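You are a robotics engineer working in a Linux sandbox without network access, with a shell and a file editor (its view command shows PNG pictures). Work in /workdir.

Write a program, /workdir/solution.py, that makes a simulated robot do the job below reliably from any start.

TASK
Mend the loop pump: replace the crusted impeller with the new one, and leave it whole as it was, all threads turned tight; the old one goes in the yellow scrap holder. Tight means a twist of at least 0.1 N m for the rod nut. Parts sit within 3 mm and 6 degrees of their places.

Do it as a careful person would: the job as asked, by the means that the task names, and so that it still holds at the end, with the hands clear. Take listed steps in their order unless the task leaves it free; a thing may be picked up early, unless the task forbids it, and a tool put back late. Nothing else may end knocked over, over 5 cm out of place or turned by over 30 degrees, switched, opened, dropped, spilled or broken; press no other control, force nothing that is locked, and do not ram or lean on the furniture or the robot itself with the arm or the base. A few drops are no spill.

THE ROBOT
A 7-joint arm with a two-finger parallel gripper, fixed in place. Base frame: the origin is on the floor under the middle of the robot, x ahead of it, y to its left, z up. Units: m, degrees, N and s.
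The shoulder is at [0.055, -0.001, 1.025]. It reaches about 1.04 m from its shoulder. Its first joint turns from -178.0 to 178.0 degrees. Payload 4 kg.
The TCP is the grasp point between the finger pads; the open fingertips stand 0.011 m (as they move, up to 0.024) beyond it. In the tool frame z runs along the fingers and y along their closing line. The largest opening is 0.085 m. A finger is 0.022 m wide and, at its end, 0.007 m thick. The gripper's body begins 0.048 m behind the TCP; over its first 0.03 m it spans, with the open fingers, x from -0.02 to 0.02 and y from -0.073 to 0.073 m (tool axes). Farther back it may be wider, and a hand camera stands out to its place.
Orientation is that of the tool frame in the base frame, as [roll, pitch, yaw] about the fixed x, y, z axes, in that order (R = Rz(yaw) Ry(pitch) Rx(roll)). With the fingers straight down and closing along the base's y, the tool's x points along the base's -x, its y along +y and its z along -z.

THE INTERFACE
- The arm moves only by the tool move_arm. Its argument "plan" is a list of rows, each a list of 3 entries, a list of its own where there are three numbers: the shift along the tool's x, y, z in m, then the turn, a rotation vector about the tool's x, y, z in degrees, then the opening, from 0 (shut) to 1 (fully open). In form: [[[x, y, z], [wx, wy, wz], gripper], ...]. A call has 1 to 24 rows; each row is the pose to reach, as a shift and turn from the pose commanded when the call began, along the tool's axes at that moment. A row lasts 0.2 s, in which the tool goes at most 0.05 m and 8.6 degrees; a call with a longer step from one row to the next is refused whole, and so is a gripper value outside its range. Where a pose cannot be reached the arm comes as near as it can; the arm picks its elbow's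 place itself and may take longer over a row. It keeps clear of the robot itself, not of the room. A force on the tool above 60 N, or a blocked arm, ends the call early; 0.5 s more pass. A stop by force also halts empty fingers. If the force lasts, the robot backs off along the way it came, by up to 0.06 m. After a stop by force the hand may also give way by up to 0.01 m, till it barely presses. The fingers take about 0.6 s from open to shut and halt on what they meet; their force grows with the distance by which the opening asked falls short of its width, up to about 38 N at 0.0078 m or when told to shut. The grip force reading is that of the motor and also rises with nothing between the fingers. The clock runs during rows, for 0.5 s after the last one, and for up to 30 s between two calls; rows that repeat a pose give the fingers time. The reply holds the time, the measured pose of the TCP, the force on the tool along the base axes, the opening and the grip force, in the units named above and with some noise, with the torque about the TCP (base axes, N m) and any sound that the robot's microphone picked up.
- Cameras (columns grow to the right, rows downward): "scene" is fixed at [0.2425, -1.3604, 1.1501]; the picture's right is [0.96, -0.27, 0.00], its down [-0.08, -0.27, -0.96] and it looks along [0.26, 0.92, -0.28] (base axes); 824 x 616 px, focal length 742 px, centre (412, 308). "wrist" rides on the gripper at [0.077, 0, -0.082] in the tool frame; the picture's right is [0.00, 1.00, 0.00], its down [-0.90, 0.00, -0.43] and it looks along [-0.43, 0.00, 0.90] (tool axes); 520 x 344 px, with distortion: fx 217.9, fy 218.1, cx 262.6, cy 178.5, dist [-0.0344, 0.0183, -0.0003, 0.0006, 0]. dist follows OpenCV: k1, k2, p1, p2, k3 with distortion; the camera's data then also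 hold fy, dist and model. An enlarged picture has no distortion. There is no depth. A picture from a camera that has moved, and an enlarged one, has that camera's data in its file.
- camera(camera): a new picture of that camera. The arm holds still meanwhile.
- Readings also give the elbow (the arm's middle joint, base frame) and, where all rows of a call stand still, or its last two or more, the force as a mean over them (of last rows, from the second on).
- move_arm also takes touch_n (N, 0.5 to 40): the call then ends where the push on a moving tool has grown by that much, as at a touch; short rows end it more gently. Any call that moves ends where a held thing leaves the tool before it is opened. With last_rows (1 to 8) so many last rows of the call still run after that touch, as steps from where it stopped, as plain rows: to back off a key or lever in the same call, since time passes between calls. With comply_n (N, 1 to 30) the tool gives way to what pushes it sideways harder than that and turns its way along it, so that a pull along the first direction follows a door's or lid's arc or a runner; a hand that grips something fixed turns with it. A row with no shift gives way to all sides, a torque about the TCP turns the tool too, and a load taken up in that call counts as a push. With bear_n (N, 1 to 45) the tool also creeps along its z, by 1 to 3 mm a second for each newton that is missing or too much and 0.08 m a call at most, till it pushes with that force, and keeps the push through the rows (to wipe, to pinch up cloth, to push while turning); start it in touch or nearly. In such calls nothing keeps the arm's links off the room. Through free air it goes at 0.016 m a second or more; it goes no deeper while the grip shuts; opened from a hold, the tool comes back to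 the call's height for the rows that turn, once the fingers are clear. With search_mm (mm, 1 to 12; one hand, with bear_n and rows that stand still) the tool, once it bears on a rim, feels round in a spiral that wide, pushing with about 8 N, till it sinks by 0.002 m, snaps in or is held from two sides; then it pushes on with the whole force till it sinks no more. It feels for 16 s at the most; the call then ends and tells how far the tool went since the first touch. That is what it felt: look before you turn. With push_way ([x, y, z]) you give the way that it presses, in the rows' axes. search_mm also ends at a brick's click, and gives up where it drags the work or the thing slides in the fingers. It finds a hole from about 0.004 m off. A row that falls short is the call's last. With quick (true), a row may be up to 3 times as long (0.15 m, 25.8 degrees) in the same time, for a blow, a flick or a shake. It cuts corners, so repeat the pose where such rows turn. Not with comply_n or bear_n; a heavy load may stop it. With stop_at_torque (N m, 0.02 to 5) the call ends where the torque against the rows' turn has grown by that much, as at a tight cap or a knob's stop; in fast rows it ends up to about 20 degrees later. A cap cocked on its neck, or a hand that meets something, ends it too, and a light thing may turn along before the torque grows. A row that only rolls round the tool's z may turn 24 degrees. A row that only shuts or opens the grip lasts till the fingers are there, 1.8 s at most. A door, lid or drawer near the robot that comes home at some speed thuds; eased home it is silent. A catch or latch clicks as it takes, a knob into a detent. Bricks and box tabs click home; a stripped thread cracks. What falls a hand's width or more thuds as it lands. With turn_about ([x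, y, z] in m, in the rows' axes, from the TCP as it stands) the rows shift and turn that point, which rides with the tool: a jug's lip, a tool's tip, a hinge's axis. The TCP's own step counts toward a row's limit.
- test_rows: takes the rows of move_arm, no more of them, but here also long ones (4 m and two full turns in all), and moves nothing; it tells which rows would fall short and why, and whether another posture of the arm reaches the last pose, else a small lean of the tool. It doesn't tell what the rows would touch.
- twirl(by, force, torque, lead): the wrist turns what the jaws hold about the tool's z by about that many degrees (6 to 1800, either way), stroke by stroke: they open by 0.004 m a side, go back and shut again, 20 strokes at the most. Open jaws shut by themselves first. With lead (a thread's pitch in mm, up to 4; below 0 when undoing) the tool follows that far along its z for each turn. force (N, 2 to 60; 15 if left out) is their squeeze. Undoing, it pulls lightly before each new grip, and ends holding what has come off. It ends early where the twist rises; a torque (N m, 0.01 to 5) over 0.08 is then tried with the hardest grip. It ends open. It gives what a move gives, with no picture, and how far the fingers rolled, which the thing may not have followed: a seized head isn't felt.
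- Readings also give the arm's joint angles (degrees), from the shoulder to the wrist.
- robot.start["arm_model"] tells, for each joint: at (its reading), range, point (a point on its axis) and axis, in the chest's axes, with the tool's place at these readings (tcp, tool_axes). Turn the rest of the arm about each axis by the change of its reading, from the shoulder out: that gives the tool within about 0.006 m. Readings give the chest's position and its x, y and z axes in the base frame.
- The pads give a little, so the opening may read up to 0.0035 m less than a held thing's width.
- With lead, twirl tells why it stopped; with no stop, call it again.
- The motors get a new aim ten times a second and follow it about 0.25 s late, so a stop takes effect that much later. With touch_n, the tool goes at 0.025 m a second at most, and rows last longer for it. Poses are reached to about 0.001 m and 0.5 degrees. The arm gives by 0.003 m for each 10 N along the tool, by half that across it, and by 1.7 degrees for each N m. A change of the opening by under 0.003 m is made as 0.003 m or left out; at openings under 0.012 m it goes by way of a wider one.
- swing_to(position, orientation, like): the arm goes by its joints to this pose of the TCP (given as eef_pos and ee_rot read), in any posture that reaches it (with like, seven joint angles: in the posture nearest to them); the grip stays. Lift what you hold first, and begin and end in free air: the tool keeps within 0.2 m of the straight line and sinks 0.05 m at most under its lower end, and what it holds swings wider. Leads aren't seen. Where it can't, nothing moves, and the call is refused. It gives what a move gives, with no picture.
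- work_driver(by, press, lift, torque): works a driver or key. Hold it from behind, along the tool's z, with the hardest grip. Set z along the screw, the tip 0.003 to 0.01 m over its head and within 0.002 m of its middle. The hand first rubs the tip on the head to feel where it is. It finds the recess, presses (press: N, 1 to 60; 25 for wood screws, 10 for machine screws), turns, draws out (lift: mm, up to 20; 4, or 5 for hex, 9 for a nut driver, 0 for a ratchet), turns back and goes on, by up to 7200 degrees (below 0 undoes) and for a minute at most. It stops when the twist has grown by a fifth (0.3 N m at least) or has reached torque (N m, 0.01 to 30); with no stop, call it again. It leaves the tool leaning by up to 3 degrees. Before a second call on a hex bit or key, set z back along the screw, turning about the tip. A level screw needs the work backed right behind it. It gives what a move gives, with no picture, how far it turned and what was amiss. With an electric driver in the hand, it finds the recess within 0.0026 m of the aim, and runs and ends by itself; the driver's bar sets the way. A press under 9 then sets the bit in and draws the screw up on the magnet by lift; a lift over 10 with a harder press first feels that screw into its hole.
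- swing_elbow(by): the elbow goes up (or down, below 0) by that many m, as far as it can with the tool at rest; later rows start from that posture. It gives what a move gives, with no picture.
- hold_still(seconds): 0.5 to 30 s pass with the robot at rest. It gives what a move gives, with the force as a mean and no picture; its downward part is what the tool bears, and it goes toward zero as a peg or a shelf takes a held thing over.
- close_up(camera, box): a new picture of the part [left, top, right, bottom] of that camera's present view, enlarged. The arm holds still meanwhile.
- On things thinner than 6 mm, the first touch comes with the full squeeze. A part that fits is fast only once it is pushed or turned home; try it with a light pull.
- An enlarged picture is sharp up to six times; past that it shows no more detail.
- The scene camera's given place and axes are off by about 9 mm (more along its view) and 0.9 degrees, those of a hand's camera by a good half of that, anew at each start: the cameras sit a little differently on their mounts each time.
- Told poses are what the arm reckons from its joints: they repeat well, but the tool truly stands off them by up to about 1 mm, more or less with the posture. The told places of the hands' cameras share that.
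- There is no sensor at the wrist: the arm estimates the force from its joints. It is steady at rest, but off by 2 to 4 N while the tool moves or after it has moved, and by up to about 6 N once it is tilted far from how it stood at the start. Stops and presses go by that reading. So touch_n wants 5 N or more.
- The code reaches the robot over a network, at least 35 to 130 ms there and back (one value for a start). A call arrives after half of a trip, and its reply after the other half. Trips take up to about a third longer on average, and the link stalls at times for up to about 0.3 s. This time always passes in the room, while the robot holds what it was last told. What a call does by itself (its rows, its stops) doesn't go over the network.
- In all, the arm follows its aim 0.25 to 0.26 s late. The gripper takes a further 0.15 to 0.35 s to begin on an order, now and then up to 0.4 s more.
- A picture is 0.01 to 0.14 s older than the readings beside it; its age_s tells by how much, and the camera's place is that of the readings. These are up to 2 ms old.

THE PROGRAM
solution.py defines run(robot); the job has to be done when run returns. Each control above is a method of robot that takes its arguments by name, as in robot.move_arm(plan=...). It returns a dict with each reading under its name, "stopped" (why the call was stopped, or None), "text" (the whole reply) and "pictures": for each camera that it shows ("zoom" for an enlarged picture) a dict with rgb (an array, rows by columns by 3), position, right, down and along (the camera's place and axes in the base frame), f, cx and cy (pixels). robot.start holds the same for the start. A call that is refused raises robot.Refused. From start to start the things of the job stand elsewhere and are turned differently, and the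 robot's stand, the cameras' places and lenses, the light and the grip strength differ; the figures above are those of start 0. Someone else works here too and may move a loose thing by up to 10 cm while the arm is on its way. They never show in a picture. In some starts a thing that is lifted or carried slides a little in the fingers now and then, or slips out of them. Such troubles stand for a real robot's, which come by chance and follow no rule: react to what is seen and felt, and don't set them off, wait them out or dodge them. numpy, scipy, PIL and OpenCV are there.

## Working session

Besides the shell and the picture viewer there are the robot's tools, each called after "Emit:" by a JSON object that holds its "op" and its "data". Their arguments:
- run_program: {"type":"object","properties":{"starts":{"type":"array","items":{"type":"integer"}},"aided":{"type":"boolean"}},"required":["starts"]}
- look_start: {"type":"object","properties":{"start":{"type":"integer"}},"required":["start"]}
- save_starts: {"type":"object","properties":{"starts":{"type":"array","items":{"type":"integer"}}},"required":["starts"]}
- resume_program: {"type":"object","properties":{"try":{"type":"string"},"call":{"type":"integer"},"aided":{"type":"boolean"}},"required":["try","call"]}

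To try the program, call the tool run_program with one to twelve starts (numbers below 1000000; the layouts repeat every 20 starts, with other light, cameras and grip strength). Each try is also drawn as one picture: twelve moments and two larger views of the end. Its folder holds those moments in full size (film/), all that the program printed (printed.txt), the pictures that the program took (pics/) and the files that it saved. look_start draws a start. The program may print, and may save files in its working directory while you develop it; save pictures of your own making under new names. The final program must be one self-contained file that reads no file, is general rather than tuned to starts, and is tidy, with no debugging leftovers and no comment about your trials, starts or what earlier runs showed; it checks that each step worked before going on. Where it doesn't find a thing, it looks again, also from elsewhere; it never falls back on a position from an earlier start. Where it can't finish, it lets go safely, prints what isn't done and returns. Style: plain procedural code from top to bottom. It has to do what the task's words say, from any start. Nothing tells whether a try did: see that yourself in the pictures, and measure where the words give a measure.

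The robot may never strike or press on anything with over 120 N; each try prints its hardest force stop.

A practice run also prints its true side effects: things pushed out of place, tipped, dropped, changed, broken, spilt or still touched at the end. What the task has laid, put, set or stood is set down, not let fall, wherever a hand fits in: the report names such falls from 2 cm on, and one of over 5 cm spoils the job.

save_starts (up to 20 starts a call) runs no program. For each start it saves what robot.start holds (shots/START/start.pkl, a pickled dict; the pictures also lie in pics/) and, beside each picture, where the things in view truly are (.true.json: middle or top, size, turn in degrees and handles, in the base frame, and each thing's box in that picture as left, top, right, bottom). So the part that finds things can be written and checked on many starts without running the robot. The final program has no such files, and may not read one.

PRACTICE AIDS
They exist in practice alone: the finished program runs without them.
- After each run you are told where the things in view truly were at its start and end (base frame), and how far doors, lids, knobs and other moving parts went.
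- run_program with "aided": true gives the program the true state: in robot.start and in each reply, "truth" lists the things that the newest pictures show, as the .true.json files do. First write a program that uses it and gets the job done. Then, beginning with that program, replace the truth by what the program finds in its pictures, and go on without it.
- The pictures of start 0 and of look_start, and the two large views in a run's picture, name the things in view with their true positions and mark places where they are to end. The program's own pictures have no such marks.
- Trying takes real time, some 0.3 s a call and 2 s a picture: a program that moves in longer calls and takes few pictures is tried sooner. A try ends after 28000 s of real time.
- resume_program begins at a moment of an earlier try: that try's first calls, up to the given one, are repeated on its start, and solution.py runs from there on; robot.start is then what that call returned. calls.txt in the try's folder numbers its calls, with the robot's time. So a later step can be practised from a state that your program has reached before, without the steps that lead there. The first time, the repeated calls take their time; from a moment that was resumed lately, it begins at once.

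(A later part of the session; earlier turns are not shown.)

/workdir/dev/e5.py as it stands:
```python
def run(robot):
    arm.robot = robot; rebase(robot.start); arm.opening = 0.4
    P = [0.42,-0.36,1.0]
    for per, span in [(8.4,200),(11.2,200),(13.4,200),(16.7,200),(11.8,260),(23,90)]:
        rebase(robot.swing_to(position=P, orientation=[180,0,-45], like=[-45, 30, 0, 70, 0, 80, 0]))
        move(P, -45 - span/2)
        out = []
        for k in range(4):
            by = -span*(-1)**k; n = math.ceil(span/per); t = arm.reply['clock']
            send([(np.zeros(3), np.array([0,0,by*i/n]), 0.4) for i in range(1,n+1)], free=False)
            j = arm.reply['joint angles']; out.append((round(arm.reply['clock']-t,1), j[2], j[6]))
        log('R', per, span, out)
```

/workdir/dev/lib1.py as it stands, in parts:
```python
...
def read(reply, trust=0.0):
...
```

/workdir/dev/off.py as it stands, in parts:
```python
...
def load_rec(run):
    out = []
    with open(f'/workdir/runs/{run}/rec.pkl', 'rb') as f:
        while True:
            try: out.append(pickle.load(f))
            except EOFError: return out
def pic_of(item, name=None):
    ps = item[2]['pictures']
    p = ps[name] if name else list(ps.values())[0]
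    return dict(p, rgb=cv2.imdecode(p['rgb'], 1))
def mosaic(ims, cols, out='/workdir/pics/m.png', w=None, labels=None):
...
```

View /workdir/pics/m.png

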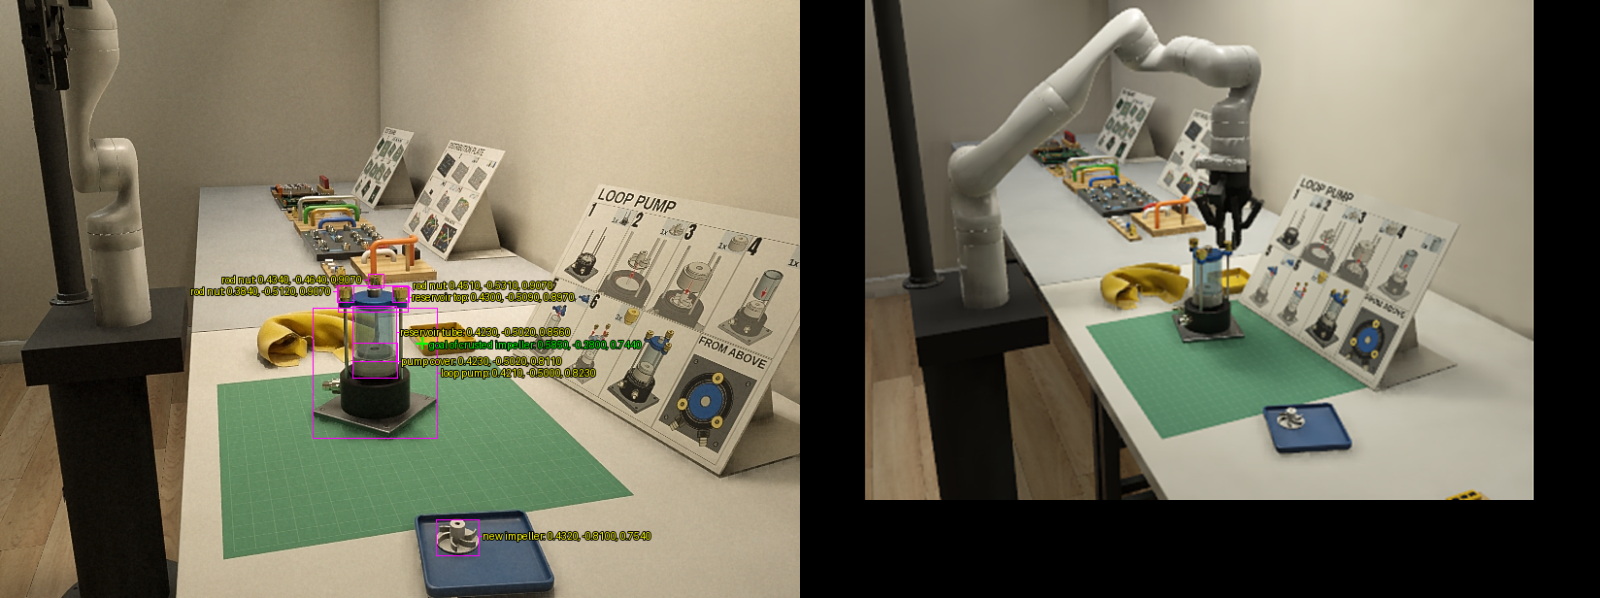

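```bash
mkdir -p /workdir/src; cd /workdir/src
cat > a.py <<'E'
"""Replace the crusted impeller of the loop pump and put the pump together again.

Poses are 4 x 4 frames in the base frame; a part's frame has its origin in the middle of its foot.
Lengths are in m and angles in degrees, save in the tables of shapes, which are in mm.
"""
import itertools
import math
from types import SimpleNamespace

import cv2
import numpy as np
from scipy.spatial.transform import Rotation

MM = 0.001
UP = np.array([0.0, 0.0, 1.0])
BENCH_HEIGHT = 0.74
SHOULDER = np.array([0.06, 0.0, 1.025])
WRIST_REACH = 0.718
WRIST_TO_TCP = 0.309
FULL_GAP = 0.085
PITCH = 0.8 * MM
ROD_CIRCLE = 0.04
ROD_TIP = 0.166

arm = SimpleNamespace()
eye = SimpleNamespace()
bench = SimpleNamespace()
pump = SimpleNamespace()


class Stuck(Exception):
    """The job cannot go on."""


class Lost(Exception):
    """The part that was being handled is not in the fingers."""


# ---------------------------------------------------------------------------------------------- geometry

def wrap(angle, period=360.0):
    return (angle + period / 2) % period - period / 2


def heading(angle):
    return np.array([math.cos(math.radians(angle)), math.sin(math.radians(angle)), 0.0])


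def azimuth(point):
    return math.degrees(math.atan2(point[1] - SHOULDER[1], point[0] - SHOULDER[0]))


def apart(a, b):
    """Distance between two points as seen from above."""
    return math.hypot(a[0] - b[0], a[1] - b[1])


def frame(shift=(0, 0, 0), turn=(0, 0, 0)):
    pose = np.eye(4)
    pose[:3, :3] = Rotation.from_rotvec(np.array(turn, float), degrees=True).as_matrix()
    pose[:3, 3] = shift
    return pose


def upright(point, yaw=0.0):
    return frame(point, yaw * UP)


def origin(pose):
    return pose[:3, 3].copy()


def turn_of(pose):
    return Rotation.from_matrix(pose[:3, :3]).as_rotvec(degrees=True)


def tilt_of(pose):
    return math.degrees(math.acos(np.clip(pose[2, 2], -1, 1)))


def yaw_of(pose):
    return math.degrees(math.atan2(pose[1, 0], pose[0, 0]))


def inverse(pose):
    return np.linalg.inv(pose)


def carried(pose, points):
    return np.asarray(points, float) @ pose[:3, :3].T + pose[:3, 3]


def raised(pose, by):
    return frame(by * UP) @ pose


def pointing(point, yaw, lean=(0.0, 0.0)):
    """The tool's frame with the fingers down, then leaned about its own x and y."""
    return upright(point, yaw) @ frame(turn=(180, 0, 0)) @ frame(turn=(lean[0], lean[1], 0))


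def yaw_and_lean(tool):
    _, _, z, w = Rotation.from_matrix((frame(turn=(180, 0, 0)) @ tool)[:3, :3]).as_quat()
    yaw = wrap(-2 * math.degrees(math.atan2(z, w)))
    return yaw, turn_of(inverse(pointing((0, 0, 0), yaw)) @ tool)[:2]


# ---------------------------------------------------------------------------------------------- shapes

def shape(rings=(), walls=(), bars=(), opaque=True):
    """Edges of a part: rings (r, z, x, y), round walls (r, z0, z1, x, y) and straight bars (from, to)."""
    points, tangents = [], []
    for r, z, x, y in ((*ring, 0, 0)[:4] for ring in rings):
        a = np.linspace(0, 2 * np.pi, int(np.clip(4 * r, 14, 72)), endpoint=False)
        points.append(np.stack([x + r * np.cos(a), y + r * np.sin(a), z + 0 * a], 1))
        tangents.append(np.stack([-np.sin(a), np.cos(a), 0 * a], 1))
    for a, b in np.array(bars, float):
        points.append(np.linspace(a, b, 20))
        tangents.append(np.tile((b - a) / np.linalg.norm(b - a), (20, 1)))
    walls = np.array([(*wall, 0, 0)[:5] for wall in walls], float).reshape(-1, 5) * MM
    return SimpleNamespace(points=np.concatenate(points) * MM, tangents=np.concatenate(tangents), walls=walls,
                           solids=walls if opaque else walls[:0])


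def joined(*placed):
    """One shape out of several (shape, shift) pairs."""
    def moved(walls, shift):
        return walls + [0, shift[2], shift[2], shift[0], shift[1]]
    return SimpleNamespace(points=np.concatenate([s.points + shift for s, shift in placed]),
                           tangents=np.concatenate([s.tangents for s, _ in placed]),
                           walls=np.concatenate([moved(s.walls, shift) for s, shift in placed]),
                           solids=np.concatenate([moved(s.solids, shift) for s, shift in placed]))


RODS = [tuple(ROD_CIRCLE / MM * heading(120 * k)[:2]) for k in range(3)]
CORNERS = [(1, 1), (-1, 1), (-1, -1), (1, -1)]
BODY = shape(rings=[(46, 52), (44, 54), (34, 60.5)] + [(3.5, 9, 50.8 * x, 50.8 * y) for x, y in CORNERS]
             + [(2, 166, *rod) for rod in RODS],
             walls=[(46, 8, 52), (34, 54, 55)] + [(2, 54, 166, *rod) for rod in RODS],
             bars=[((59.5 * x, 57 * y, 8), (59.5 * x, -57 * y, 8)) for x, y in CORNERS[:2]]
             + [((57 * x, 59.5 * y, 8), (-57 * x, 59.5 * y, 8)) for x, y in CORNERS[1:3]])
FLOOR = shape(rings=[(23.6, 55), (27.6, 55.5)])
IMPELLER = shape(rings=[(20, 1), (7, 20), (2.5, 20)], walls=[(7, 9, 20)])
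COVER = shape(rings=[(29, 0), (29, 26), (22, 33), (5.8, 33)], walls=[(29, 0, 26), (23.4, 26, 31.5)])
TUBE = shape(rings=[(28, 70), (24, 70)], walls=[(28, 0, 70)], opaque=False)
TOP = shape(rings=[(29, 13), (28, 14), (8, 25), (9, 24)] + [(r, 14, *rod) for rod in RODS for r in (8.5, 2.8)],
            walls=[(29, 6, 13), (9, 14, 24)] + [(8.5, 6, 14, *rod) for rod in RODS])
NUT = shape(rings=[(9.6, 16), (3, 16), (10, 4.5)], walls=[(10, 4.5, 15.6)])

E
cat > b.py <<'E'

# ---------------------------------------------------------------------------------------------- pictures

def camera_frame(picture):
    u, _, vt = np.linalg.svd(np.array([picture['right'], picture['down'], picture['along']], float).T)
    pose = frame(picture['position'])
    pose[:3, :3] = u @ vt
    return pose


def shot_of(picture):
    """A picture with its camera's data and a mask of what the hand leaves free."""
    rgb = np.ascontiguousarray(picture['rgb'], np.uint8)
    shot = SimpleNamespace(told=camera_frame(picture), f=picture['f'], centre=np.array([picture['cx'], picture['cy']]),
                           rgb=rgb, smooth=cv2.GaussianBlur(rgb.astype(np.float32), (0, 0), 0.8),
                           free=np.zeros(rgb.shape[:2], np.uint8))
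    shot.free[4:-4, 4:-4] = 1
    shot.tool = shot.told @ inverse(eye.mount)
    return shot


def viewpoint(shot):
    return shot.told @ eye.fix


def pixels(shot, points):
    """Where points, given in the camera's frame, lie in the picture."""
    return shot.centre + shot.f * points[..., :2] / np.maximum(points[..., 2:], MM)


def pixels_of(shot, points):
    return pixels(shot, carried(inverse(viewpoint(shot)), points))


def on_level(shot, pixel, z):
    """The point at height z that a pixel shows."""
    view = viewpoint(shot)
    ray = view[:3, :3] @ np.append((np.asarray(pixel) - shot.centre) / shot.f, 1)
    return origin(view) + ray * (z - view[2, 3]) / min(ray[2], -0.05)


def sample(image, places):
    flat = places.reshape(len(places), -1, 2).astype(np.float32)
    values = cv2.remap(image, flat[..., 0], flat[..., 1], cv2.INTER_LINEAR)
    return values.reshape(places.shape[:-1] + image.shape[2:])


def blank(shot, points):
    hull = cv2.convexHull(np.clip(pixels_of(shot, points), -9000, 9000).astype(np.int32))
    cv2.fillConvexPoly(shot.free, hull, 0)


def finger_tip(gap):
    """How far the fingertips stand beyond the TCP at this opening."""
    return math.sqrt(0.0571 ** 2 - (gap / 2 - 0.005) ** 2) - 0.0325


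def blank_fingers(shot, gap):
    tip, inner = finger_tip(gap), gap / 2
    for side in (-1, 1):
        for xs, ys, zs in (((-0.012, 0.012), (inner, inner + 0.009), (tip + MM, tip - 0.04)),
                           ((-0.012, 0.012), (inner + 0.006, inner + 0.016), (tip - 0.018, tip - 0.05)),
                           ((-0.018, 0.018), (inner + 0.003, inner + 0.035), (tip - 0.04, -0.06))):
            blank(shot, carried(shot.tool, [(x, side * y, z) for x, y, z in itertools.product(xs, ys, zs)]))


def blank_part(shot, form, pose):
    for r, z0, z1, x, y in form.walls:
        rim = [(x, y, z) + (r + MM) * heading(a) for a in range(0, 360, 15) for z in (z0, z1)]
        blank(shot, carried(pose, rim))


def colour_mask(rgb, hues, least_saturation):
    hsv = cv2.cvtColor(cv2.GaussianBlur(rgb, (0, 0), 1.0), cv2.COLOR_RGB2HSV)
    return cv2.inRange(hsv, (hues[0], least_saturation, 25), (hues[1], 255, 255))


def patches(shot, mask, z):
    """Middle, sides, turn and filled share of every patch of a mask, taken to lie at height z."""
    found = []
    for contour in cv2.findContours(mask, cv2.RETR_EXTERNAL, cv2.CHAIN_APPROX_SIMPLE)[0]:
        if cv2.contourArea(contour) > 60:
            outline = np.array([on_level(shot, pixel, z)[:2] / MM for pixel in contour[:, 0]], np.float32)
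            middle, sides, yaw = cv2.minAreaRect(outline)
            found.append(SimpleNamespace(middle=np.append(np.array(middle) * MM, z), sides=np.array(sides) * MM, yaw=yaw,
                                         fill=cv2.contourArea(outline) / max(sides[0] * sides[1], 1)))
    return found


# ---------------------------------------------------------------------------------------------- matching shapes to pictures

def hidden(lens, points, solids):
    """Which points lie behind one of the solid cylinders, seen from the lens."""
    ray = lens - points
    length = np.linalg.norm(ray, axis=1)
    ray = ray / length[:, None]
    rise = np.where(abs(ray[:, 2]) < 1e-6, 1e-6, ray[:, 2])
    flat = np.maximum((ray[:, :2] ** 2).sum(1), 1e-9)
    behind = np.zeros(len(points), bool)
    for r, z0, z1, x, y in solids:
        offset = points[:, :2] - (x, y)
        middle = -(offset * ray[:, :2]).sum(1) / flat
        half = middle ** 2 - ((offset ** 2).sum(1) - (r - 0.3 * MM) ** 2) / flat
        root = np.sqrt(np.maximum(half, 0))
        levels = np.sort([(z0 + 0.1 * MM - points[:, 2]) / rise, (z1 - 0.1 * MM - points[:, 2]) / rise], axis=0)
        enter = np.maximum(np.maximum(middle - root, levels[0]), 0)
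        behind |= (half > 0) & (enter < np.minimum(np.minimum(middle + root, levels[1]), length))
    return behind


def outline(shot, form, relative):
    """The edge points of a shape that face the camera, with their pixels and normals in the picture."""
    lens = origin(inverse(relative))
    points, tangents = [form.points], [form.tangents]
    for r, z0, z1, x, y in form.walls:
        distance = apart(lens, (x, y))
        if distance > 1.3 * r:
            towards = math.degrees(math.atan2(lens[1] - y, lens[0] - x))
            levels = np.arange(z0 + MM, z1, max(1.5 * MM, (z1 - z0) / 14))[:, None]
            for side in (-1, 1):
                points.append((x, y, 0) + r * heading(towards + side * math.degrees(math.acos(r / distance))) + levels * UP)
                tangents.append(np.tile(UP, (len(levels), 1)))
    points, tangents = np.concatenate(points), np.concatenate(tangents)
    shown = ~hidden(lens, points, form.solids)
    points, tangents = points[shown], tangents[shown]
    places = pixels(shot, carried(relative, points))
    along = pixels(shot, carried(relative, points + 0.1 * MM * tangents)) - places
    along /= np.maximum(np.linalg.norm(along, axis=1, keepdims=True), 1e-9)
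    return points, places, along[:, ::-1] * (1, -1)


def edge_field(shot, blur):
    """For each pixel the doubled angle of its edge, scaled by how clear that edge is, and whether it is free."""
    image = cv2.GaussianBlur(shot.smooth, (0, 0), 0.5 * blur)
    gx, gy = (cv2.Sobel(image, -1, *order) / 8 for order in ((1, 0), (0, 1)))
    xx, yy, xy = (cv2.GaussianBlur((a * b).sum(2), (0, 0), 0.7 * blur) for a, b in ((gx, gx), (gy, gy), (gx, gy)))
    weight = shot.free / (xx + yy + (5.0 / blur) ** 2)
    return np.dstack([(xx - yy) * weight, 2 * xy * weight, shot.free]).astype(np.float32)


def agreement(field, places, normals):
    """How well edges run along an outline, from about 0 by chance to 1, for several layings of it."""
    values = sample(field, places)
    along = values[..., 0] * (normals[:, 0] ** 2 - normals[:, 1] ** 2) + values[..., 1] * 2 * normals[:, 0] * normals[:, 1]
    return along.sum(1) / np.maximum(values[..., 2].sum(1), 0.5 * len(normals))


def likeness(shot, form, pose):
    _, places, normals = outline(shot, form, inverse(viewpoint(shot)) @ pose)
    return float(agreement(edge_field(shot, 1.2), places[None], normals)[0])


def search(shot, form, poses, radius):
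    """The best laying of a shape at any of these poses, shifted sideways by up to radius."""
    to_camera = inverse(viewpoint(shot))
    scale = shot.f / (to_camera @ poses[0])[2, 3]
    step = max(1.5 / scale, radius / 45 * len(poses) ** 0.25)
    field = edge_field(shot, max(1.2, step * scale))
    grid = np.arange(-math.floor(radius / step), math.floor(radius / step) + 1) * step
    shifts = np.array([(x, y, 0) for x in grid for y in grid if math.hypot(x, y) <= radius])
    best = (-1.0, poses[0])
    for pose in poses:
        points, _, normals = outline(shot, form, to_camera @ pose)
        places = pixels(shot, carried(to_camera @ pose, points)[None] + (shifts @ to_camera[:3, :3].T)[:, None])
        scores = agreement(field, places, normals)
        if scores.max() > best[0]:
            best = (scores.max(), frame(shifts[scores.argmax()]) @ pose)
    return best[1]


def edge_marks(shot, form, pose, reach):
    """For each point of the outline, the edge that the picture shows within reach pixels of it."""
    points, places, normals = outline(shot, form, inverse(viewpoint(shot)) @ pose)
    steps = np.arange(-reach - 1, reach + 1.01, 0.5)
    across = places[:, None] + steps[:, None] * normals[:, None]
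    profile = sum(sample(shot.smooth, across + k * normals[:, None, ::-1] * (1, -1)) for k in (-1, 0, 1)) / 3
    slope = np.linalg.norm(profile[:, 2:] - profile[:, :-2], axis=2)
    peaks = (slope[:, 1:-1] >= slope[:, :-2]) & (slope[:, 1:-1] > slope[:, 2:])
    merit = np.sqrt(slope[:, 1:-1]) * peaks * np.exp(-(steps[2:-2] / reach) ** 2)
    best, rows = merit.argmax(1) + 1, np.arange(len(points))
    before, peak, after = (slope[rows, best + k] for k in (-1, 0, 1))
    offset = steps[1:-1][best] + 0.5 * np.clip(0.5 * (before - after) / np.minimum(before - 2 * peak + after, -1e-6), -0.5, 0.5)
    weights = np.clip(peak / 12, 0, 1) ** 2 * (merit.max(1) > 0) * sample(shot.free, across).all(1)
    return SimpleNamespace(shot=shot, points=points, places=places + offset[:, None] * normals, normals=normals, weights=weights)


def adjust(marks, relative, values, spread):
    """Robust least squares for the values, each expected near 0 within 1, that lay the outlines on their marks.

    relative(values, i) is the shape's pose in the camera's frame of the i-th picture.
    """
    def misfit(v):
        return np.concatenate([((pixels(m.shot, carried(relative(v, i), m.points)) - m.places) * m.normals).sum(1)
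                               for i, m in enumerate(marks)])
    weights = np.concatenate([m.weights * min(2.0, 300 / max(m.weights.sum(), 1)) for m in marks])
    unit = np.eye(len(values))
    for _ in range(4):
        errors = misfit(values)
        slopes = np.stack([(misfit(values + 0.01 * row) - errors) / 0.01 for row in unit], 1)
        weighted = slopes * (weights / (1 + (errors / spread) ** 2))[:, None]
        values = values - np.linalg.solve(weighted.T @ slopes + unit, weighted.T @ errors + values)
    return values


def refine(shot, form, pose, slack, level=None):
    """The pose that fits the picture best. slack: how far each shift (mm) and turn may be off, in the shape's axes.

    With level, the edges near that height of the shape count most.
    """
    def varied(v):
        return pose @ frame(v[:3] * slack[:3] * MM, v[3:] * slack[3:])
    to_camera, values = inverse(viewpoint(shot)), np.zeros(6)
    for reach in (6, 4, 3, 2, 2):
        marks = edge_marks(shot, form, varied(values), reach)
        if level is not None:
            marks.weights /= 1 + ((marks.points[:, 2] - level) / 0.04) ** 2
        values = adjust([marks], lambda v, _: to_camera @ varied(v), values, 0.3 * reach)
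    return varied(values)


def solve_camera(views, guess):
    """Correct the hand camera's mounting from views of the pump, each a picture with the pose that fits it."""
    marks = [edge_marks(shot, pump_shape(), pose, 2) for shot, pose in views]

    def unpack(v):
        return frame(v[:3] * 6 * MM, v[3:6] * 0.7), guess @ frame(v[6:9] * (0.02, 0.02, 0.001), v[9] * 5 * UP)

    def relative(v, i):
        fix, pose = unpack(v)
        return inverse(views[i][0].told @ fix) @ frame(v[10 + 6 * i:13 + 6 * i] * 0.2 * MM) @ pose @ frame(
            0.16 * UP, v[13 + 6 * i:16 + 6 * i] * 0.1) @ frame(-0.16 * UP)
    values = np.zeros(10 + 6 * len(views))
    for spread in (30, 3, 0.6):
        values = adjust(marks, relative, values, spread)
    eye.fix, pump.pose = unpack(values)

E
cat > /workdir/dev/ov.py <<'E'
import sys; sys.path.insert(0, '/workdir/dev')
from off import *
import time
for _f in ('a', 'b'): exec(open(f'/workdir/src/{_f}.py').read())
def begin_off(rec):
    s = rec[0][2]
    tool = frame(s['eef_pos']); tool[:3,:3] = Rotation.from_euler('xyz', s['ee_rot'], degrees=True).as_matrix()
    eye.mount = inverse(tool) @ camera_frame(s['pictures']['wrist']); eye.fix = np.eye(4)
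def shot_at(rec, n):
    s = shot_of(pic_of(rec[n]))
    k = max(i for i in range(n) if isinstance(rec[i][2], dict) and 'finger_gap' in rec[i][2])
    s.gap = rec[k][2]['finger_gap']; blank_fingers(s, s.gap)
    return s
def truth_at(rec, n):
    T = {}
    for t in rec[n][2].get('truth', []): T.setdefault(t['name'], []).append(t)
    return T
def overlay(s, items, k=2, crop=None):
    im = s.rgb.copy(); im[s.free == 0] = im[s.free == 0]*0.6 + np.array([60, 0, 60])
    im = cv2.resize(im, None, fx=k, fy=k, interpolation=cv2.INTER_CUBIC)
    for form, pose in items:
        for u in outline(s, form, inverse(viewpoint(s)) @ pose)[1]:
            if abs(u).max() < 3000: cv2.circle(im, tuple(np.round(((u + 0.5)*k - 0.5)*8).astype(int)), 7, (255, 0, 0), -1, cv2.LINE_AA, 3)
    if crop:
        c = ((pixels_of(s, carried(items[0][1], items[0][0].points)).mean(0))*k).astype(int)
        x = int(np.clip(c[0] - crop//2, 0, im.shape[1] - crop)); y = int(np.clip(c[1] - crop//2, 0, im.shape[0] - crop))
        im = im[y:y+crop, x:x+crop]
    return im
def show(p): return np.round(origin(p)*1e3, 2), round(yaw_of(p), 1), np.round(p[:2, 2]*57.3, 1)
E
cat > /workdir/dev/t3.py <<'E'
from ov import *
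NUTS = [(NUT, np.array([*r, 159])*MM) for r in RODS]
FULL = joined((BODY, np.zeros(3)), (TOP, 0.145*UP), (COVER, 0.055*UP), *NUTS)
def pump_shape(): return FULL
cal = {}
for run, ns in [('007_start15', [5,7,9,11,13,15]), ('007_start1', [5,7,9,11,13,15]), ('007_start7', [5,7,9,11,13,15]), ('006_start0', [6,8,10,12,14,16]), ('006_start1', [6,8,10,12,14,16])]:
    rec = load_rec(run); begin_off(rec); T = truth_at(rec, ns[0]); t0 = time.time()
    true = upright([*T['pump cover'][0]['centre'][:2], 0.74], T['loop pump'][0]['yaw'] + 90)
    views = []
    for n in ns:
        s = shot_at(rec, n)
        p = search(s, FULL, [true], 0.012)
        p = refine(s, FULL, p, np.array([5, 5, 5, 1, 1, 2.]), 0.16)
        views.append((s, p))
    sc = [round(likeness(s, FULL, p), 2) for s, p in views]
    solve_camera(views, true)
    ps = [refine(s, FULL, pump.pose, np.array([2, 2, 0, 0, 0, 2.]), 0.16) for s, _ in views]
    print(run, sc, 'fix', show(eye.fix)[0], np.round(turn_of(eye.fix), 2), 'pump', show(inverse(true) @ pump.pose), round(time.time() - t0, 1))
    print('    ', [tuple(np.round(origin(inverse(pump.pose) @ p)[:2]*1e3, 2).tolist()) for p in ps])
    cal[run] = (eye.fix, pump.pose)
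    if run == '007_start15': mosaic([overlay(s, [(FULL, p)], 2, 640) for (s, _), p in list(zip(views, ps))[:3:2]], 2)
pickle.dump(cal, open('cal2.pkl', 'wb'))
E
cd /workdir/dev; python3 t3.py; python3 -c "
import pickle,numpy as np
for k,v in pickle.load(open('cal.pkl','rb')).items(): print(k, np.round(v[:3]*1e3,2), np.round(np.degrees(v[3:6]),2))"
```

```text
007_start15 [-1.7   1.49  5.08] [ 0.24  0.27 -0.08]
007_start1 [-1.87  0.27 -0.89] [-0.05 -0.55  0.08]
007_start7 [-3.6   3.93  4.61] [ 0.14 -0.2  -0.13]
006_start0 [-0.21  2.   -4.33] [ 0.08 -0.11 -0.74]
006_start1 [-1.44  0.06 -0.33] [-0.03 -0.44 -0.15]Traceback (most recent call last):
  File "/workdir/dev/t3.py", line 16, in <module>
    solve_camera(views, true)
    ~~~~~~~~~~~~^^^^^^^^^^^^^
  File "<string>", line 223, in solve_camera
NameError: name 'pump_shape' is not defined
```

View /workdir/pics/m.png

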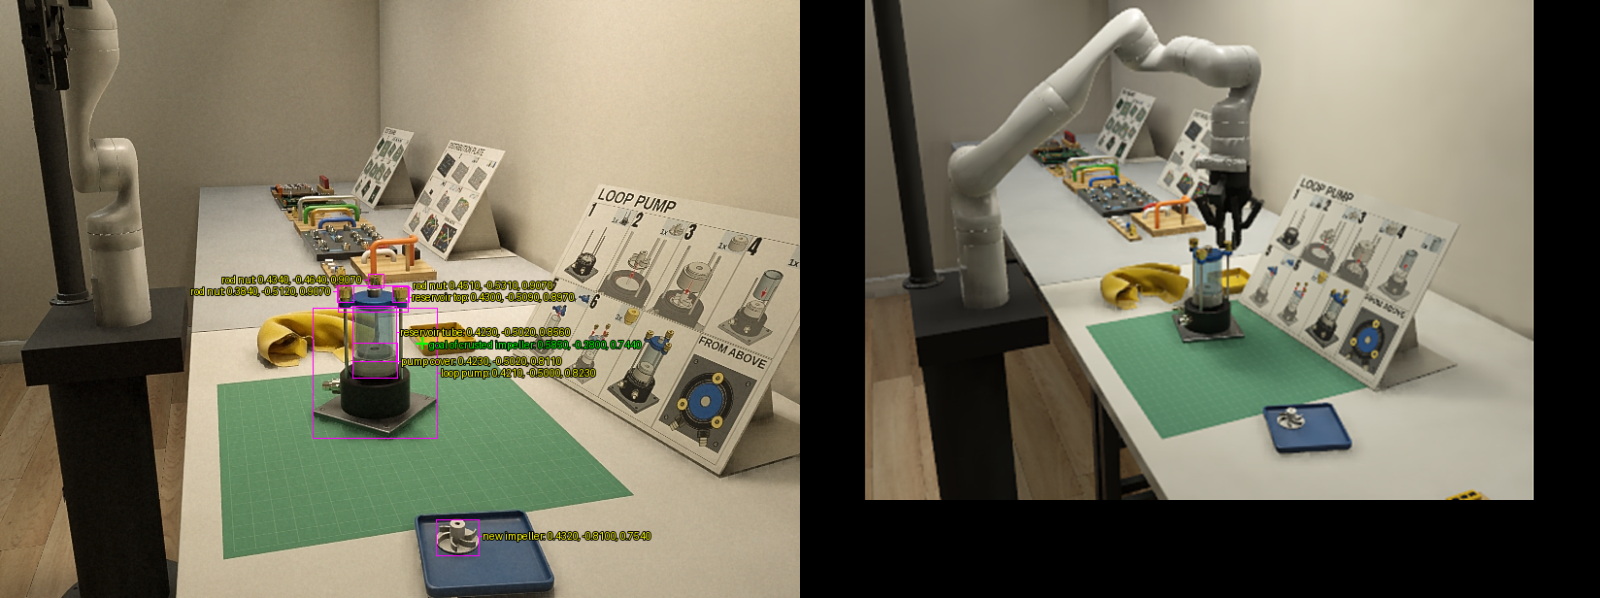

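```bash
cd /workdir/dev; sed -i 's/def solve_camera(views, guess):/def solve_camera(views, form, guess):/; s/edge_marks(shot, pump_shape(), pose, 2)/edge_marks(shot, form, pose, 2)/' ../src/b.py; sed -i 's/solve_camera(views, true)/solve_camera(views, FULL, true)/' t3.py; python3 t3.py
```

```text
007_start15 [0.78, 0.75, 0.8, 0.72, 0.77, 0.75] fix [-1.57  1.77  5.18] [-0.12 -0.31 -0.11] pump (array([ 2.06, -0.77,  0.99]), -0.3, array([0., 0.])) 1.4
     [(0.07, -0.09), (0.1, 0.1), (-0.07, -0.03), (-0.13, -0.11), (0.13, 0.42), (-0.11, -0.23)]
007_start1 [0.78, 0.75, 0.8, 0.74, 0.76, 0.77] fix [-1.68  0.1  -0.6 ] [0.03 0.49 0.19] pump (array([-0.55,  0.05,  0.61]), 0.4, array([0., 0.])) 1.6
     [(-0.01, 0.05), (-0.08, 0.02), (0.13, -0.11), (-0.16, 0.07), (0.08, -0.06), (-0.02, 0.01)]
007_start7 [0.81, 0.78, 0.8, 0.8, 0.77, 0.75] fix [-3.77  4.    6.02] [-0.08  0.24  0.17] pump (array([-0.82,  0.1 , -0.46]), 0.3, array([0., 0.])) 1.4
     [(0.24, -0.06), (-0.25, -0.14), (-0.05, 0.03), (0.19, -0.02), (0.03, -0.13), (-0.12, 0.44)]
006_start0 [0.78, 0.76, 0.81, 0.77, 0.78, 0.77] fix [-0.83  1.24 -3.99] [-0.25  0.28  0.36] pump (array([ 1.19, -0.3 ,  1.22]), -0.5, array([0., 0.])) 1.3
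     [(-0.2, -0.11), (0.16, 0.01), (0.07, 0.07), (0.04, 0.12), (-0.02, 0.19), (-0.07, -0.26)]
006_start1 [0.77, 0.74, 0.8, 0.75, 0.76, 0.76] fix [-1.56  0.02 -0.34] [0.04 0.47 0.21] pump (array([-0.48,  0.11,  0.3 ]), 0.4, array([0., 0.])) 1.2
     [(-0.06, -0.0), (0.07, -0.1), (0.11, 0.01), (-0.15, 0.19), (0.12, -0.08), (-0.16, -0.02)]
```

View /workdir/pics/m.png

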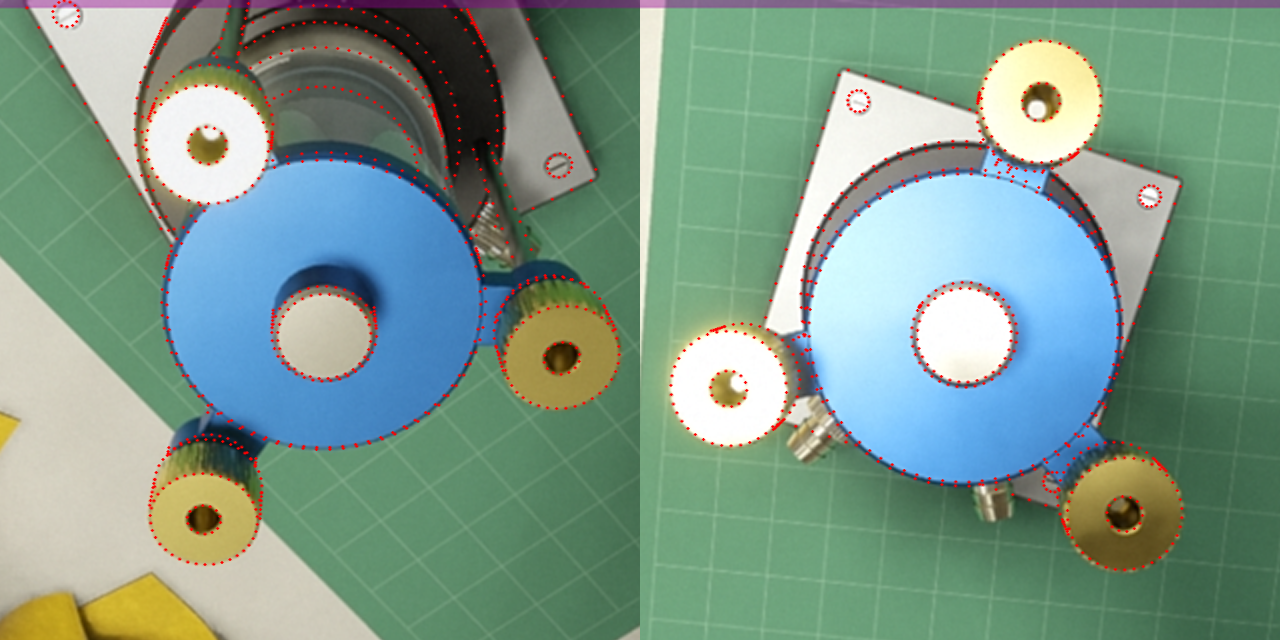

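```bash
cd /workdir/dev; cat > t4.py <<'E'
from ov import *
cal = pickle.load(open('cal2.pkl', 'rb'))
rec = load_rec('007_start15'); begin_off(rec); eye.fix, P0 = cal['007_start15']
ims = []
def tr(n, name, k=None):
    best = None
    for m in range(n, 0, -1):
        if rec[m][0] == 'close_up' and name in truth_at(rec, m): return truth_at(rec, m)[name]
for n, name, form in [(33,'rod nut',NUT),(58,'rod nut',NUT),(83,'rod nut',NUT),(39,'rod nut',NUT),(64,'rod nut',NUT),(89,'rod nut',NUT),(105,'reservoir top',TOP),(112,'reservoir top',TOP),(128,'reservoir tube',TUBE),(135,'reservoir tube',TUBE),(152,'pump cover',COVER),(159,'pump cover',COVER),(176,'crusted impeller',IMPELLER),(183,'crusted impeller',IMPELLER),(195,'new impeller',IMPELLER)]:
    s = shot_at(rec, n)
    t = min(tr(n, name), key=lambda t: np.linalg.norm(np.array(t['centre']) - origin(s.tool)))
    yaw = t['yaw'] + 90; c = np.array([*t['centre'][:2], t['foot_top_z'][0]])
    if form is TOP: c -= 0.0098*heading(yaw)
    true = upright(c, yaw); t0 = time.time()
    p = search(s, form, [true], 0.02)
    a = refine(s, form, p, np.array([3, 3, 0, 0, 0, 3.*(form is TOP)]))
    b = refine(s, form, a, np.array([3, 3, 3, 4, 4, 3.*(form is TOP)]))
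    print(n, name, 'like', round(likeness(s, form, a), 2), round(likeness(s, form, b), 2), 'fixed', np.round((origin(a) - c)*1e3, 1), 'free(tool axes)', np.round(s.tool[:3,:3].T @ (origin(b) - origin(a))*1e3, 2), np.round(s.tool[:3,:3].T @ b[:3,2]*57.3, 1)[:2], 'in tool', np.round(origin(inverse(s.tool) @ a)*1e3, 2), round(time.time() - t0, 1))
    if n in (33, 105, 128, 152, 176, 195): ims.append(overlay(s, [(form, a)], 1.5, 500))
mosaic(ims, 3)
Z = np.zeros(3)
for ns, form, lv in [((93,95), joined((BODY,Z),(COVER,.055*UP),(TOP,.145*UP)), .16), ((116,118,119), joined((BODY,Z),(COVER,.055*UP),(TUBE,.081*UP)), .15), ((139,141,142), joined((BODY,Z),(COVER,.055*UP)), .08), ((163,165,166), joined((BODY,Z),(FLOOR,Z),(IMPELLER,.055*UP)), .06), ((187,189,190), joined((BODY,Z),(FLOOR,Z)), .06)]:
    for n in ns:
        s = shot_at(rec, n); p = search(s, form, [P0 @ upright(Z, a) for a in (-3,0,3)], 0.01)
        print(n, [(round(likeness(s, form, q), 2), *np.round(origin(q)[:2]*1e3, 1).tolist(), round(yaw_of(q), 1)) for q in [refine(s, form, p, np.array([3,3,0,0,0,3.]), l) for l in (0.06, 0.166)]])
E
python3 t4.py
```

```text
33 rod nut like 0.72 0.73 fixed [1.2 0.2 0. ] free(tool axes) [-1.22  0.12  1.01] [2.  0.4] in tool [-3.18 -0.66 26.34] 0.1
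58 rod nut like 0.81 0.84 fixed [ 0.3 -0.2  0. ] free(tool axes) [-1.45  0.    1.18] [2.  0.3] in tool [-4.23 -0.52 26.18] 0.1
83 rod nut like 0.76 0.78 fixed [0.3 0.6 0. ] free(tool axes) [-0.89  0.25  0.84] [ 1.4 -1.1] in tool [-0.78 -0.59 26.73] 0.1
39 rod nut like 0.76 0.78 fixed [ 0.9 -0.6  0. ] free(tool axes) [-0.71  0.04  0.82] [1. 0.] in tool [-3.04 -1.31 70.59] 0.1
64 rod nut like 0.69 0.72 fixed [ 0.9 -0.1  0. ] free(tool axes) [-0.99  0.36 -0.26] [ 5.8 -1.5] in tool [-4.380e+00 -5.000e-02  7.035e+01] 0.1
89 rod nut like 0.67 0.74 fixed [ 1.3 -1.1  0. ] free(tool axes) [-0.8   0.26 -0.45] [ 5.2 -1.2] in tool [-0.07 -0.5  69.46] 0.1
105 reservoir top like 0.65 0.64 fixed [1.5 0.2 0. ] free(tool axes) [ 0.57  0.06 -0.98] [-0.1 -0.3] in tool [-2.76 -0.55 40.35] 0.2
112 reservoir top like 0.86 0.86 fixed [ 2.  -0.8  0. ] free(tool axes) [ 0.12  0.08 -0.38] [0.1 0. ] in tool [ -1.82   0.12 109.69] 0.2
128 reservoir tube like 0.67 0.7 fixed [1.3 0.9 0. ] free(tool axes) [ 0.69 -0.35 -1.03] [-0.   0.1] in tool [-3.42 -0.47 72.54] 0.1
135 reservoir tube like 0.85 0.86 fixed [ 2.  -0.3  0. ] free(tool axes) [ 0.39 -0.5  -0.61] [0.1 0.6] in tool [ -2.11  -0.96 141.9 ] 0.1
152 pump cover like 0.77 0.76 fixed [1.3 0.6 0. ] free(tool axes) [ 0.39 -0.16 -0.4 ] [-0.7  0.3] in tool [ 0.72 -0.53 34.88] 0.1
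159 pump cover like 0.84 0.85 fixed [ 2.1 -0.1  0. ] free(tool axes) [ 0.28 -0.01 -0.97] [0.2 0.1] in tool [  0.73  -1.28 105.59] 0.1
176 crusted impeller like 0.66 0.73 fixed [1.3 0.3 0. ] free(tool axes) [ 0.54 -0.03 -1.3 ] [-0.  -0.1] in tool [ 2.02 -0.51 34.09] 0.1
183 crusted impeller like 0.72 0.77 fixed [2.3 0.3 0. ] free(tool axes) [ 0.79  0.04 -3.4 ] [1.4 0. ] in tool [2.5700e+00 7.0000e-02 1.0507e+02] 0.1
195 new impeller like 0.82 0.85 fixed [ 1.8 -0.8  0. ] free(tool axes) [ 1.44 -0.01 -2.09] [34.3  0.4] in tool [-3.08 -1.82 80.21] 0.1
93 [(0.68, 435.2, -314.7, -10.9), (0.67, 435.1, -314.5, -10.6)]
95 [(0.77, 434.8, -314.8, -10.4), (0.76, 434.7, -314.8, -10.4)]
116 [(0.64, 435.2, -315.5, -11.3), (0.64, 435.0, -315.0, -11.0)]
118 [(0.68, 435.1, -314.6, -10.8), (0.66, 434.9, -314.3, -11.1)]
119 [(0.67, 434.9, -314.5, -10.2), (0.65, 434.7, -314.4, -9.9)]
139 [(0.73, 435.1, -314.6, -11.0), (0.73, 434.9, -314.4, -11.0)]
141 [(0.78, 434.6, -314.6, -10.8), (0.77, 434.7, -314.7, -11.5)]
142 [(0.8, 434.6, -314.5, -10.4), (0.78, 434.6, -314.5, -10.0)]
163 [(0.73, 434.9, -314.8, -10.9), (0.73, 434.7, -314.7, -11.1)]
165 [(0.8, 434.8, -315.1, -11.1), (0.78, 434.8, -315.1, -11.6)]
166 [(0.84, 434.9, -314.9, -11.4), (0.84, 434.9, -314.9, -11.5)]
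187 [(0.71, 434.9, -315.2, -10.8), (0.71, 434.7, -315.0, -11.3)]
189 [(0.77, 435.0, -314.6, -11.1), (0.76, 434.9, -314.7, -11.5)]
190 [(0.78, 434.8, -314.8, -11.4), (0.78, 434.7, -314.8, -11.4)]
```

View /workdir/pics/m.png

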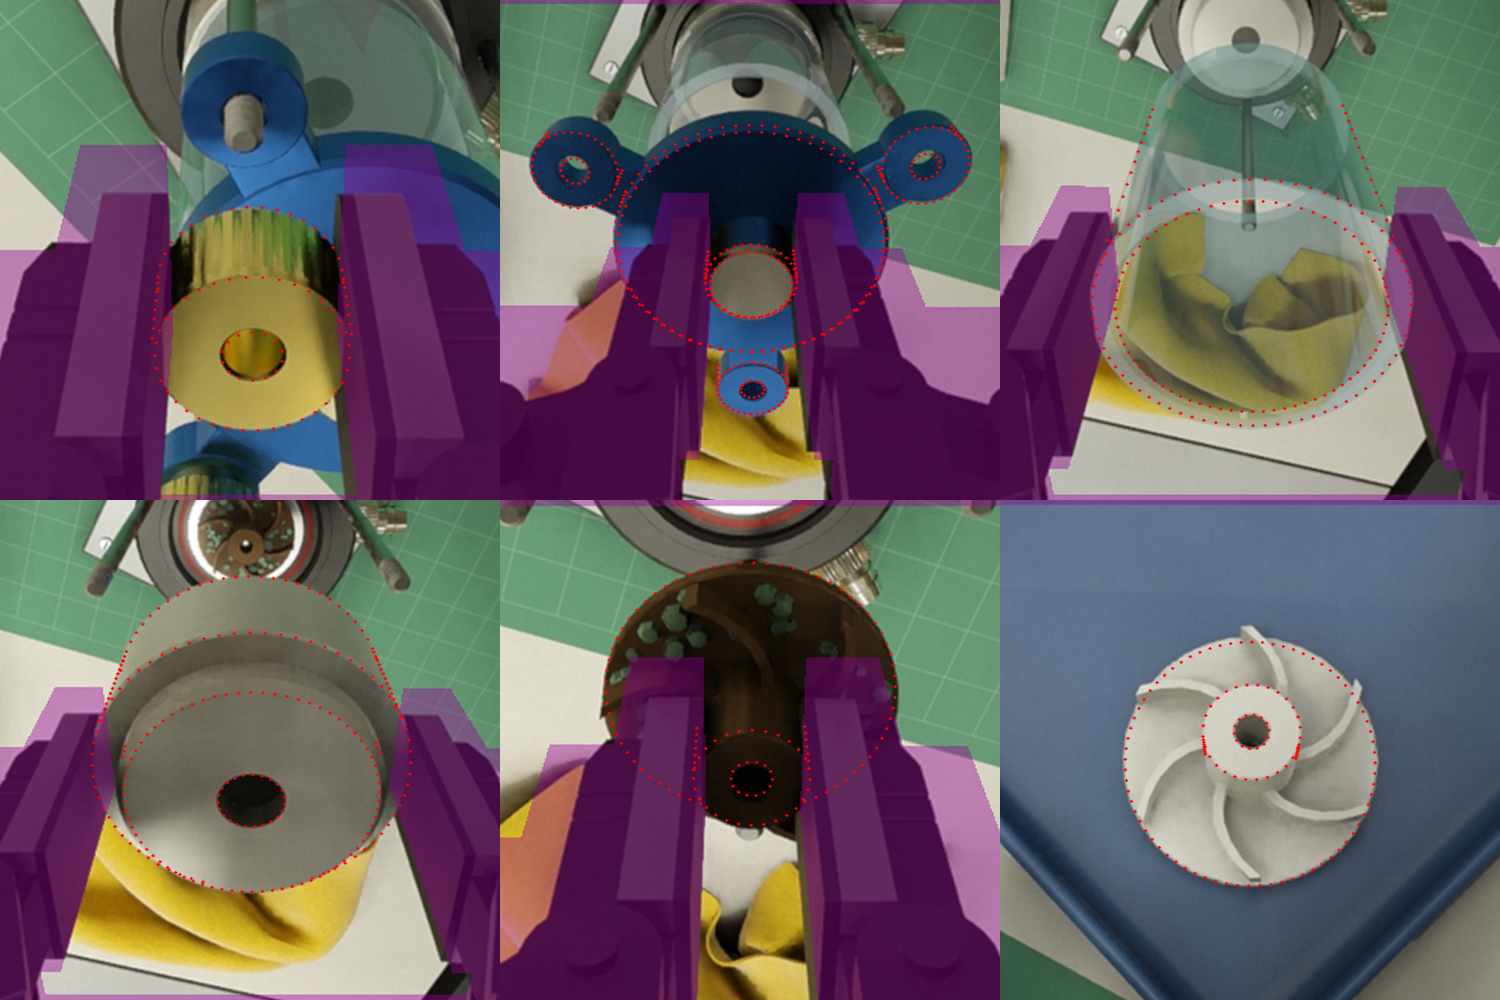

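```bash
cd /workdir/dev; cat > t5.py <<'E'
from ov import *
from scipy.optimize import least_squares
cal = pickle.load(open('cal2.pkl', 'rb'))
def collect(name, ns_by_run, form):
    out = []
    for run, ns in ns_by_run.items():
        rec = load_rec(run); begin_off(rec); eye.fix, P0 = cal[run]
        for n in ns:
            if n >= len(rec) or rec[n][0] != 'close_up': continue
            s = shot_at(rec, n); ts = truth_at(rec, n).get(name, [])
            s.told = viewpoint(s); fix = eye.fix; eye.fix = np.eye(4)
            for t in ts:
                if t['tilt'] > 1: continue
                c = np.array([*t['centre'][:2], t['foot_top_z'][0] + P0[2,3] - 0.74])
                u = pixels_of(s, c + 0.01*UP)
                if not (60 < u[0] < 460 and 50 < u[1] < 300) or np.linalg.norm(c - origin(s.told)) > 0.26: continue
                p = refine(s, form, search(s, form, [upright(c)], 0.005), np.array([3,3,0,0,0,0.]))
                if likeness(s, form, p) > 0.55: out.append((s, p, run, n))
            eye.fix = fix
    eye.fix = np.eye(4)
    return out
def fit_dims(data, make, d0):
    d = np.array(d0, float); N = len(data); v = np.zeros(3*N)
    for reach in (4, 3, 2):
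        form = make(d); items = []
        for i, (s, p, _, _) in enumerate(data):
            q = frame(v[3*i:3*i+3]*MM) @ p
            m = edge_marks(s, form, q, reach)
            idx = np.array([np.argmin(abs(form.points - x).sum(1)) for x in m.points]); ok = abs(form.points[idx] - m.points).sum(1) < 1e-9
            items.append((m, idx, ok))
        def res(x):
            pts = make(x[:len(d)]).points if len(make(x[:len(d)]).points) == len(form.points) else None
            r = []
            for i, ((s, p, _, _), (m, idx, ok)) in enumerate(zip(data, items)):
                q = inverse(s.told) @ frame(x[len(d)+3*i:len(d)+3*i+3]*MM) @ p
                r.append((((pixels(s, carried(q, pts[idx])) - m.places)*m.normals).sum(1)*np.sqrt(m.weights))[ok])
            return np.concatenate(r + [x[len(d)+2::3]*4, (x[:len(d)] - d0)*0.3])
        x = least_squares(res, np.concatenate([d, v]), loss='cauchy', f_scale=0.3*reach, max_nfev=12).x
        d, v = x[:len(d)], x[len(d):]
        print(N, np.round(d, 2), 'z', np.round([v[2::3].mean(), v[2::3].std()], 2))
def rings(rs, walls):
    S = shape(rings=[(r0, z) for r0, _, z in rs], walls=walls); k = 0
    for r0, r, z in rs:
        n = int(np.clip(4*r0, 14, 72)); S.points[k:k+n, :2] *= r/r0; k += n
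    return S
for run in ('007_start1', '007_start7'):
    rec = load_rec(run); print(run, [i for i, r in enumerate(rec) if r[0] == 'close_up' and r[1]['camera'] == 'wrist'])
data = collect('rod nut', {'007_start15': [33,58,83,39,64,89,7,11], '007_start1': [33,58,39,64,9], '007_start7': [33,58,39,64,9]}, NUT)
print([(r[-2:], n, np.round(origin(inverse(s.tool) @ p)*1e3, 2).tolist()) for s, p, r, n in data if n in (33,58,83)])
fit_dims(data, lambda d: rings([(9.6, d[0], 16), (3, d[1], d[2]), (10, 10, d[3])], [(10, 4.5, 15.6)]), [9.6, 3, 16, 4.5])
data = collect('new impeller', {r: [len(load_rec(r)) - 1] for r in ('007_start15', '007_start1', '007_start7')}, IMPELLER) + collect('crusted impeller', {'007_start15': [165, 166, 173, 176, 183]}, IMPELLER)
fit_dims(data, lambda d: rings([(20, d[0], d[1]), (7, d[2], 20), (2.5, d[3], d[4])], [(7, 9, 20)]), [20, 1, 7, 2.5, 20])
E
python3 t5.py
```

```text
007_start1 [3, 5, 7, 9, 11, 13, 15, 33, 39, 58, 64, 82, 88, 92, 94, 95, 101, 104, 111, 115, 117, 118, 124, 127, 134, 138, 140, 141, 147, 150, 162, 166, 168, 169, 176, 179, 187, 192, 194, 195, 200]
007_start7 [3, 5, 7, 9, 11, 13, 15, 33, 39, 58, 64, 82, 88, 92, 94, 95, 101, 104, 111, 115, 117, 118, 124, 127, 134, 138, 140, 141, 147, 150, 157, 161, 163, 164, 170, 173, 180, 184, 186, 187, 192]
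[('15', 33, [-2.18, -0.55, 25.35]), ('15', 58, [-3.28, -0.57, 25.19]), ('15', 83, [0.17, -0.7, 25.75]), ('t1', 33, [-0.78, -0.8, 25.07]), ('t1', 58, [-0.14, -0.72, 26.6]), ('t7', 33, [-0.36, 1.57, 26.91]), ('t7', 58, [-0.48, 1.52, 25.94])]
25 [ 9.59  3.13 15.95  5.5 ] z [-0.03  0.11]
25 [ 9.58  3.2  15.96  5.51] z [-0.03  0.14]
25 [ 9.57  3.22 15.97  5.51] z [-0.03  0.16]
6 [20.07  2.52  6.93  2.44 20.19] z [0.35 0.88]
6 [20.05  2.65  6.92  2.44 20.18] z [0.57 1.  ]
6 [20.04  2.7   6.91  2.43 20.18] z [0.63 1.04]
```

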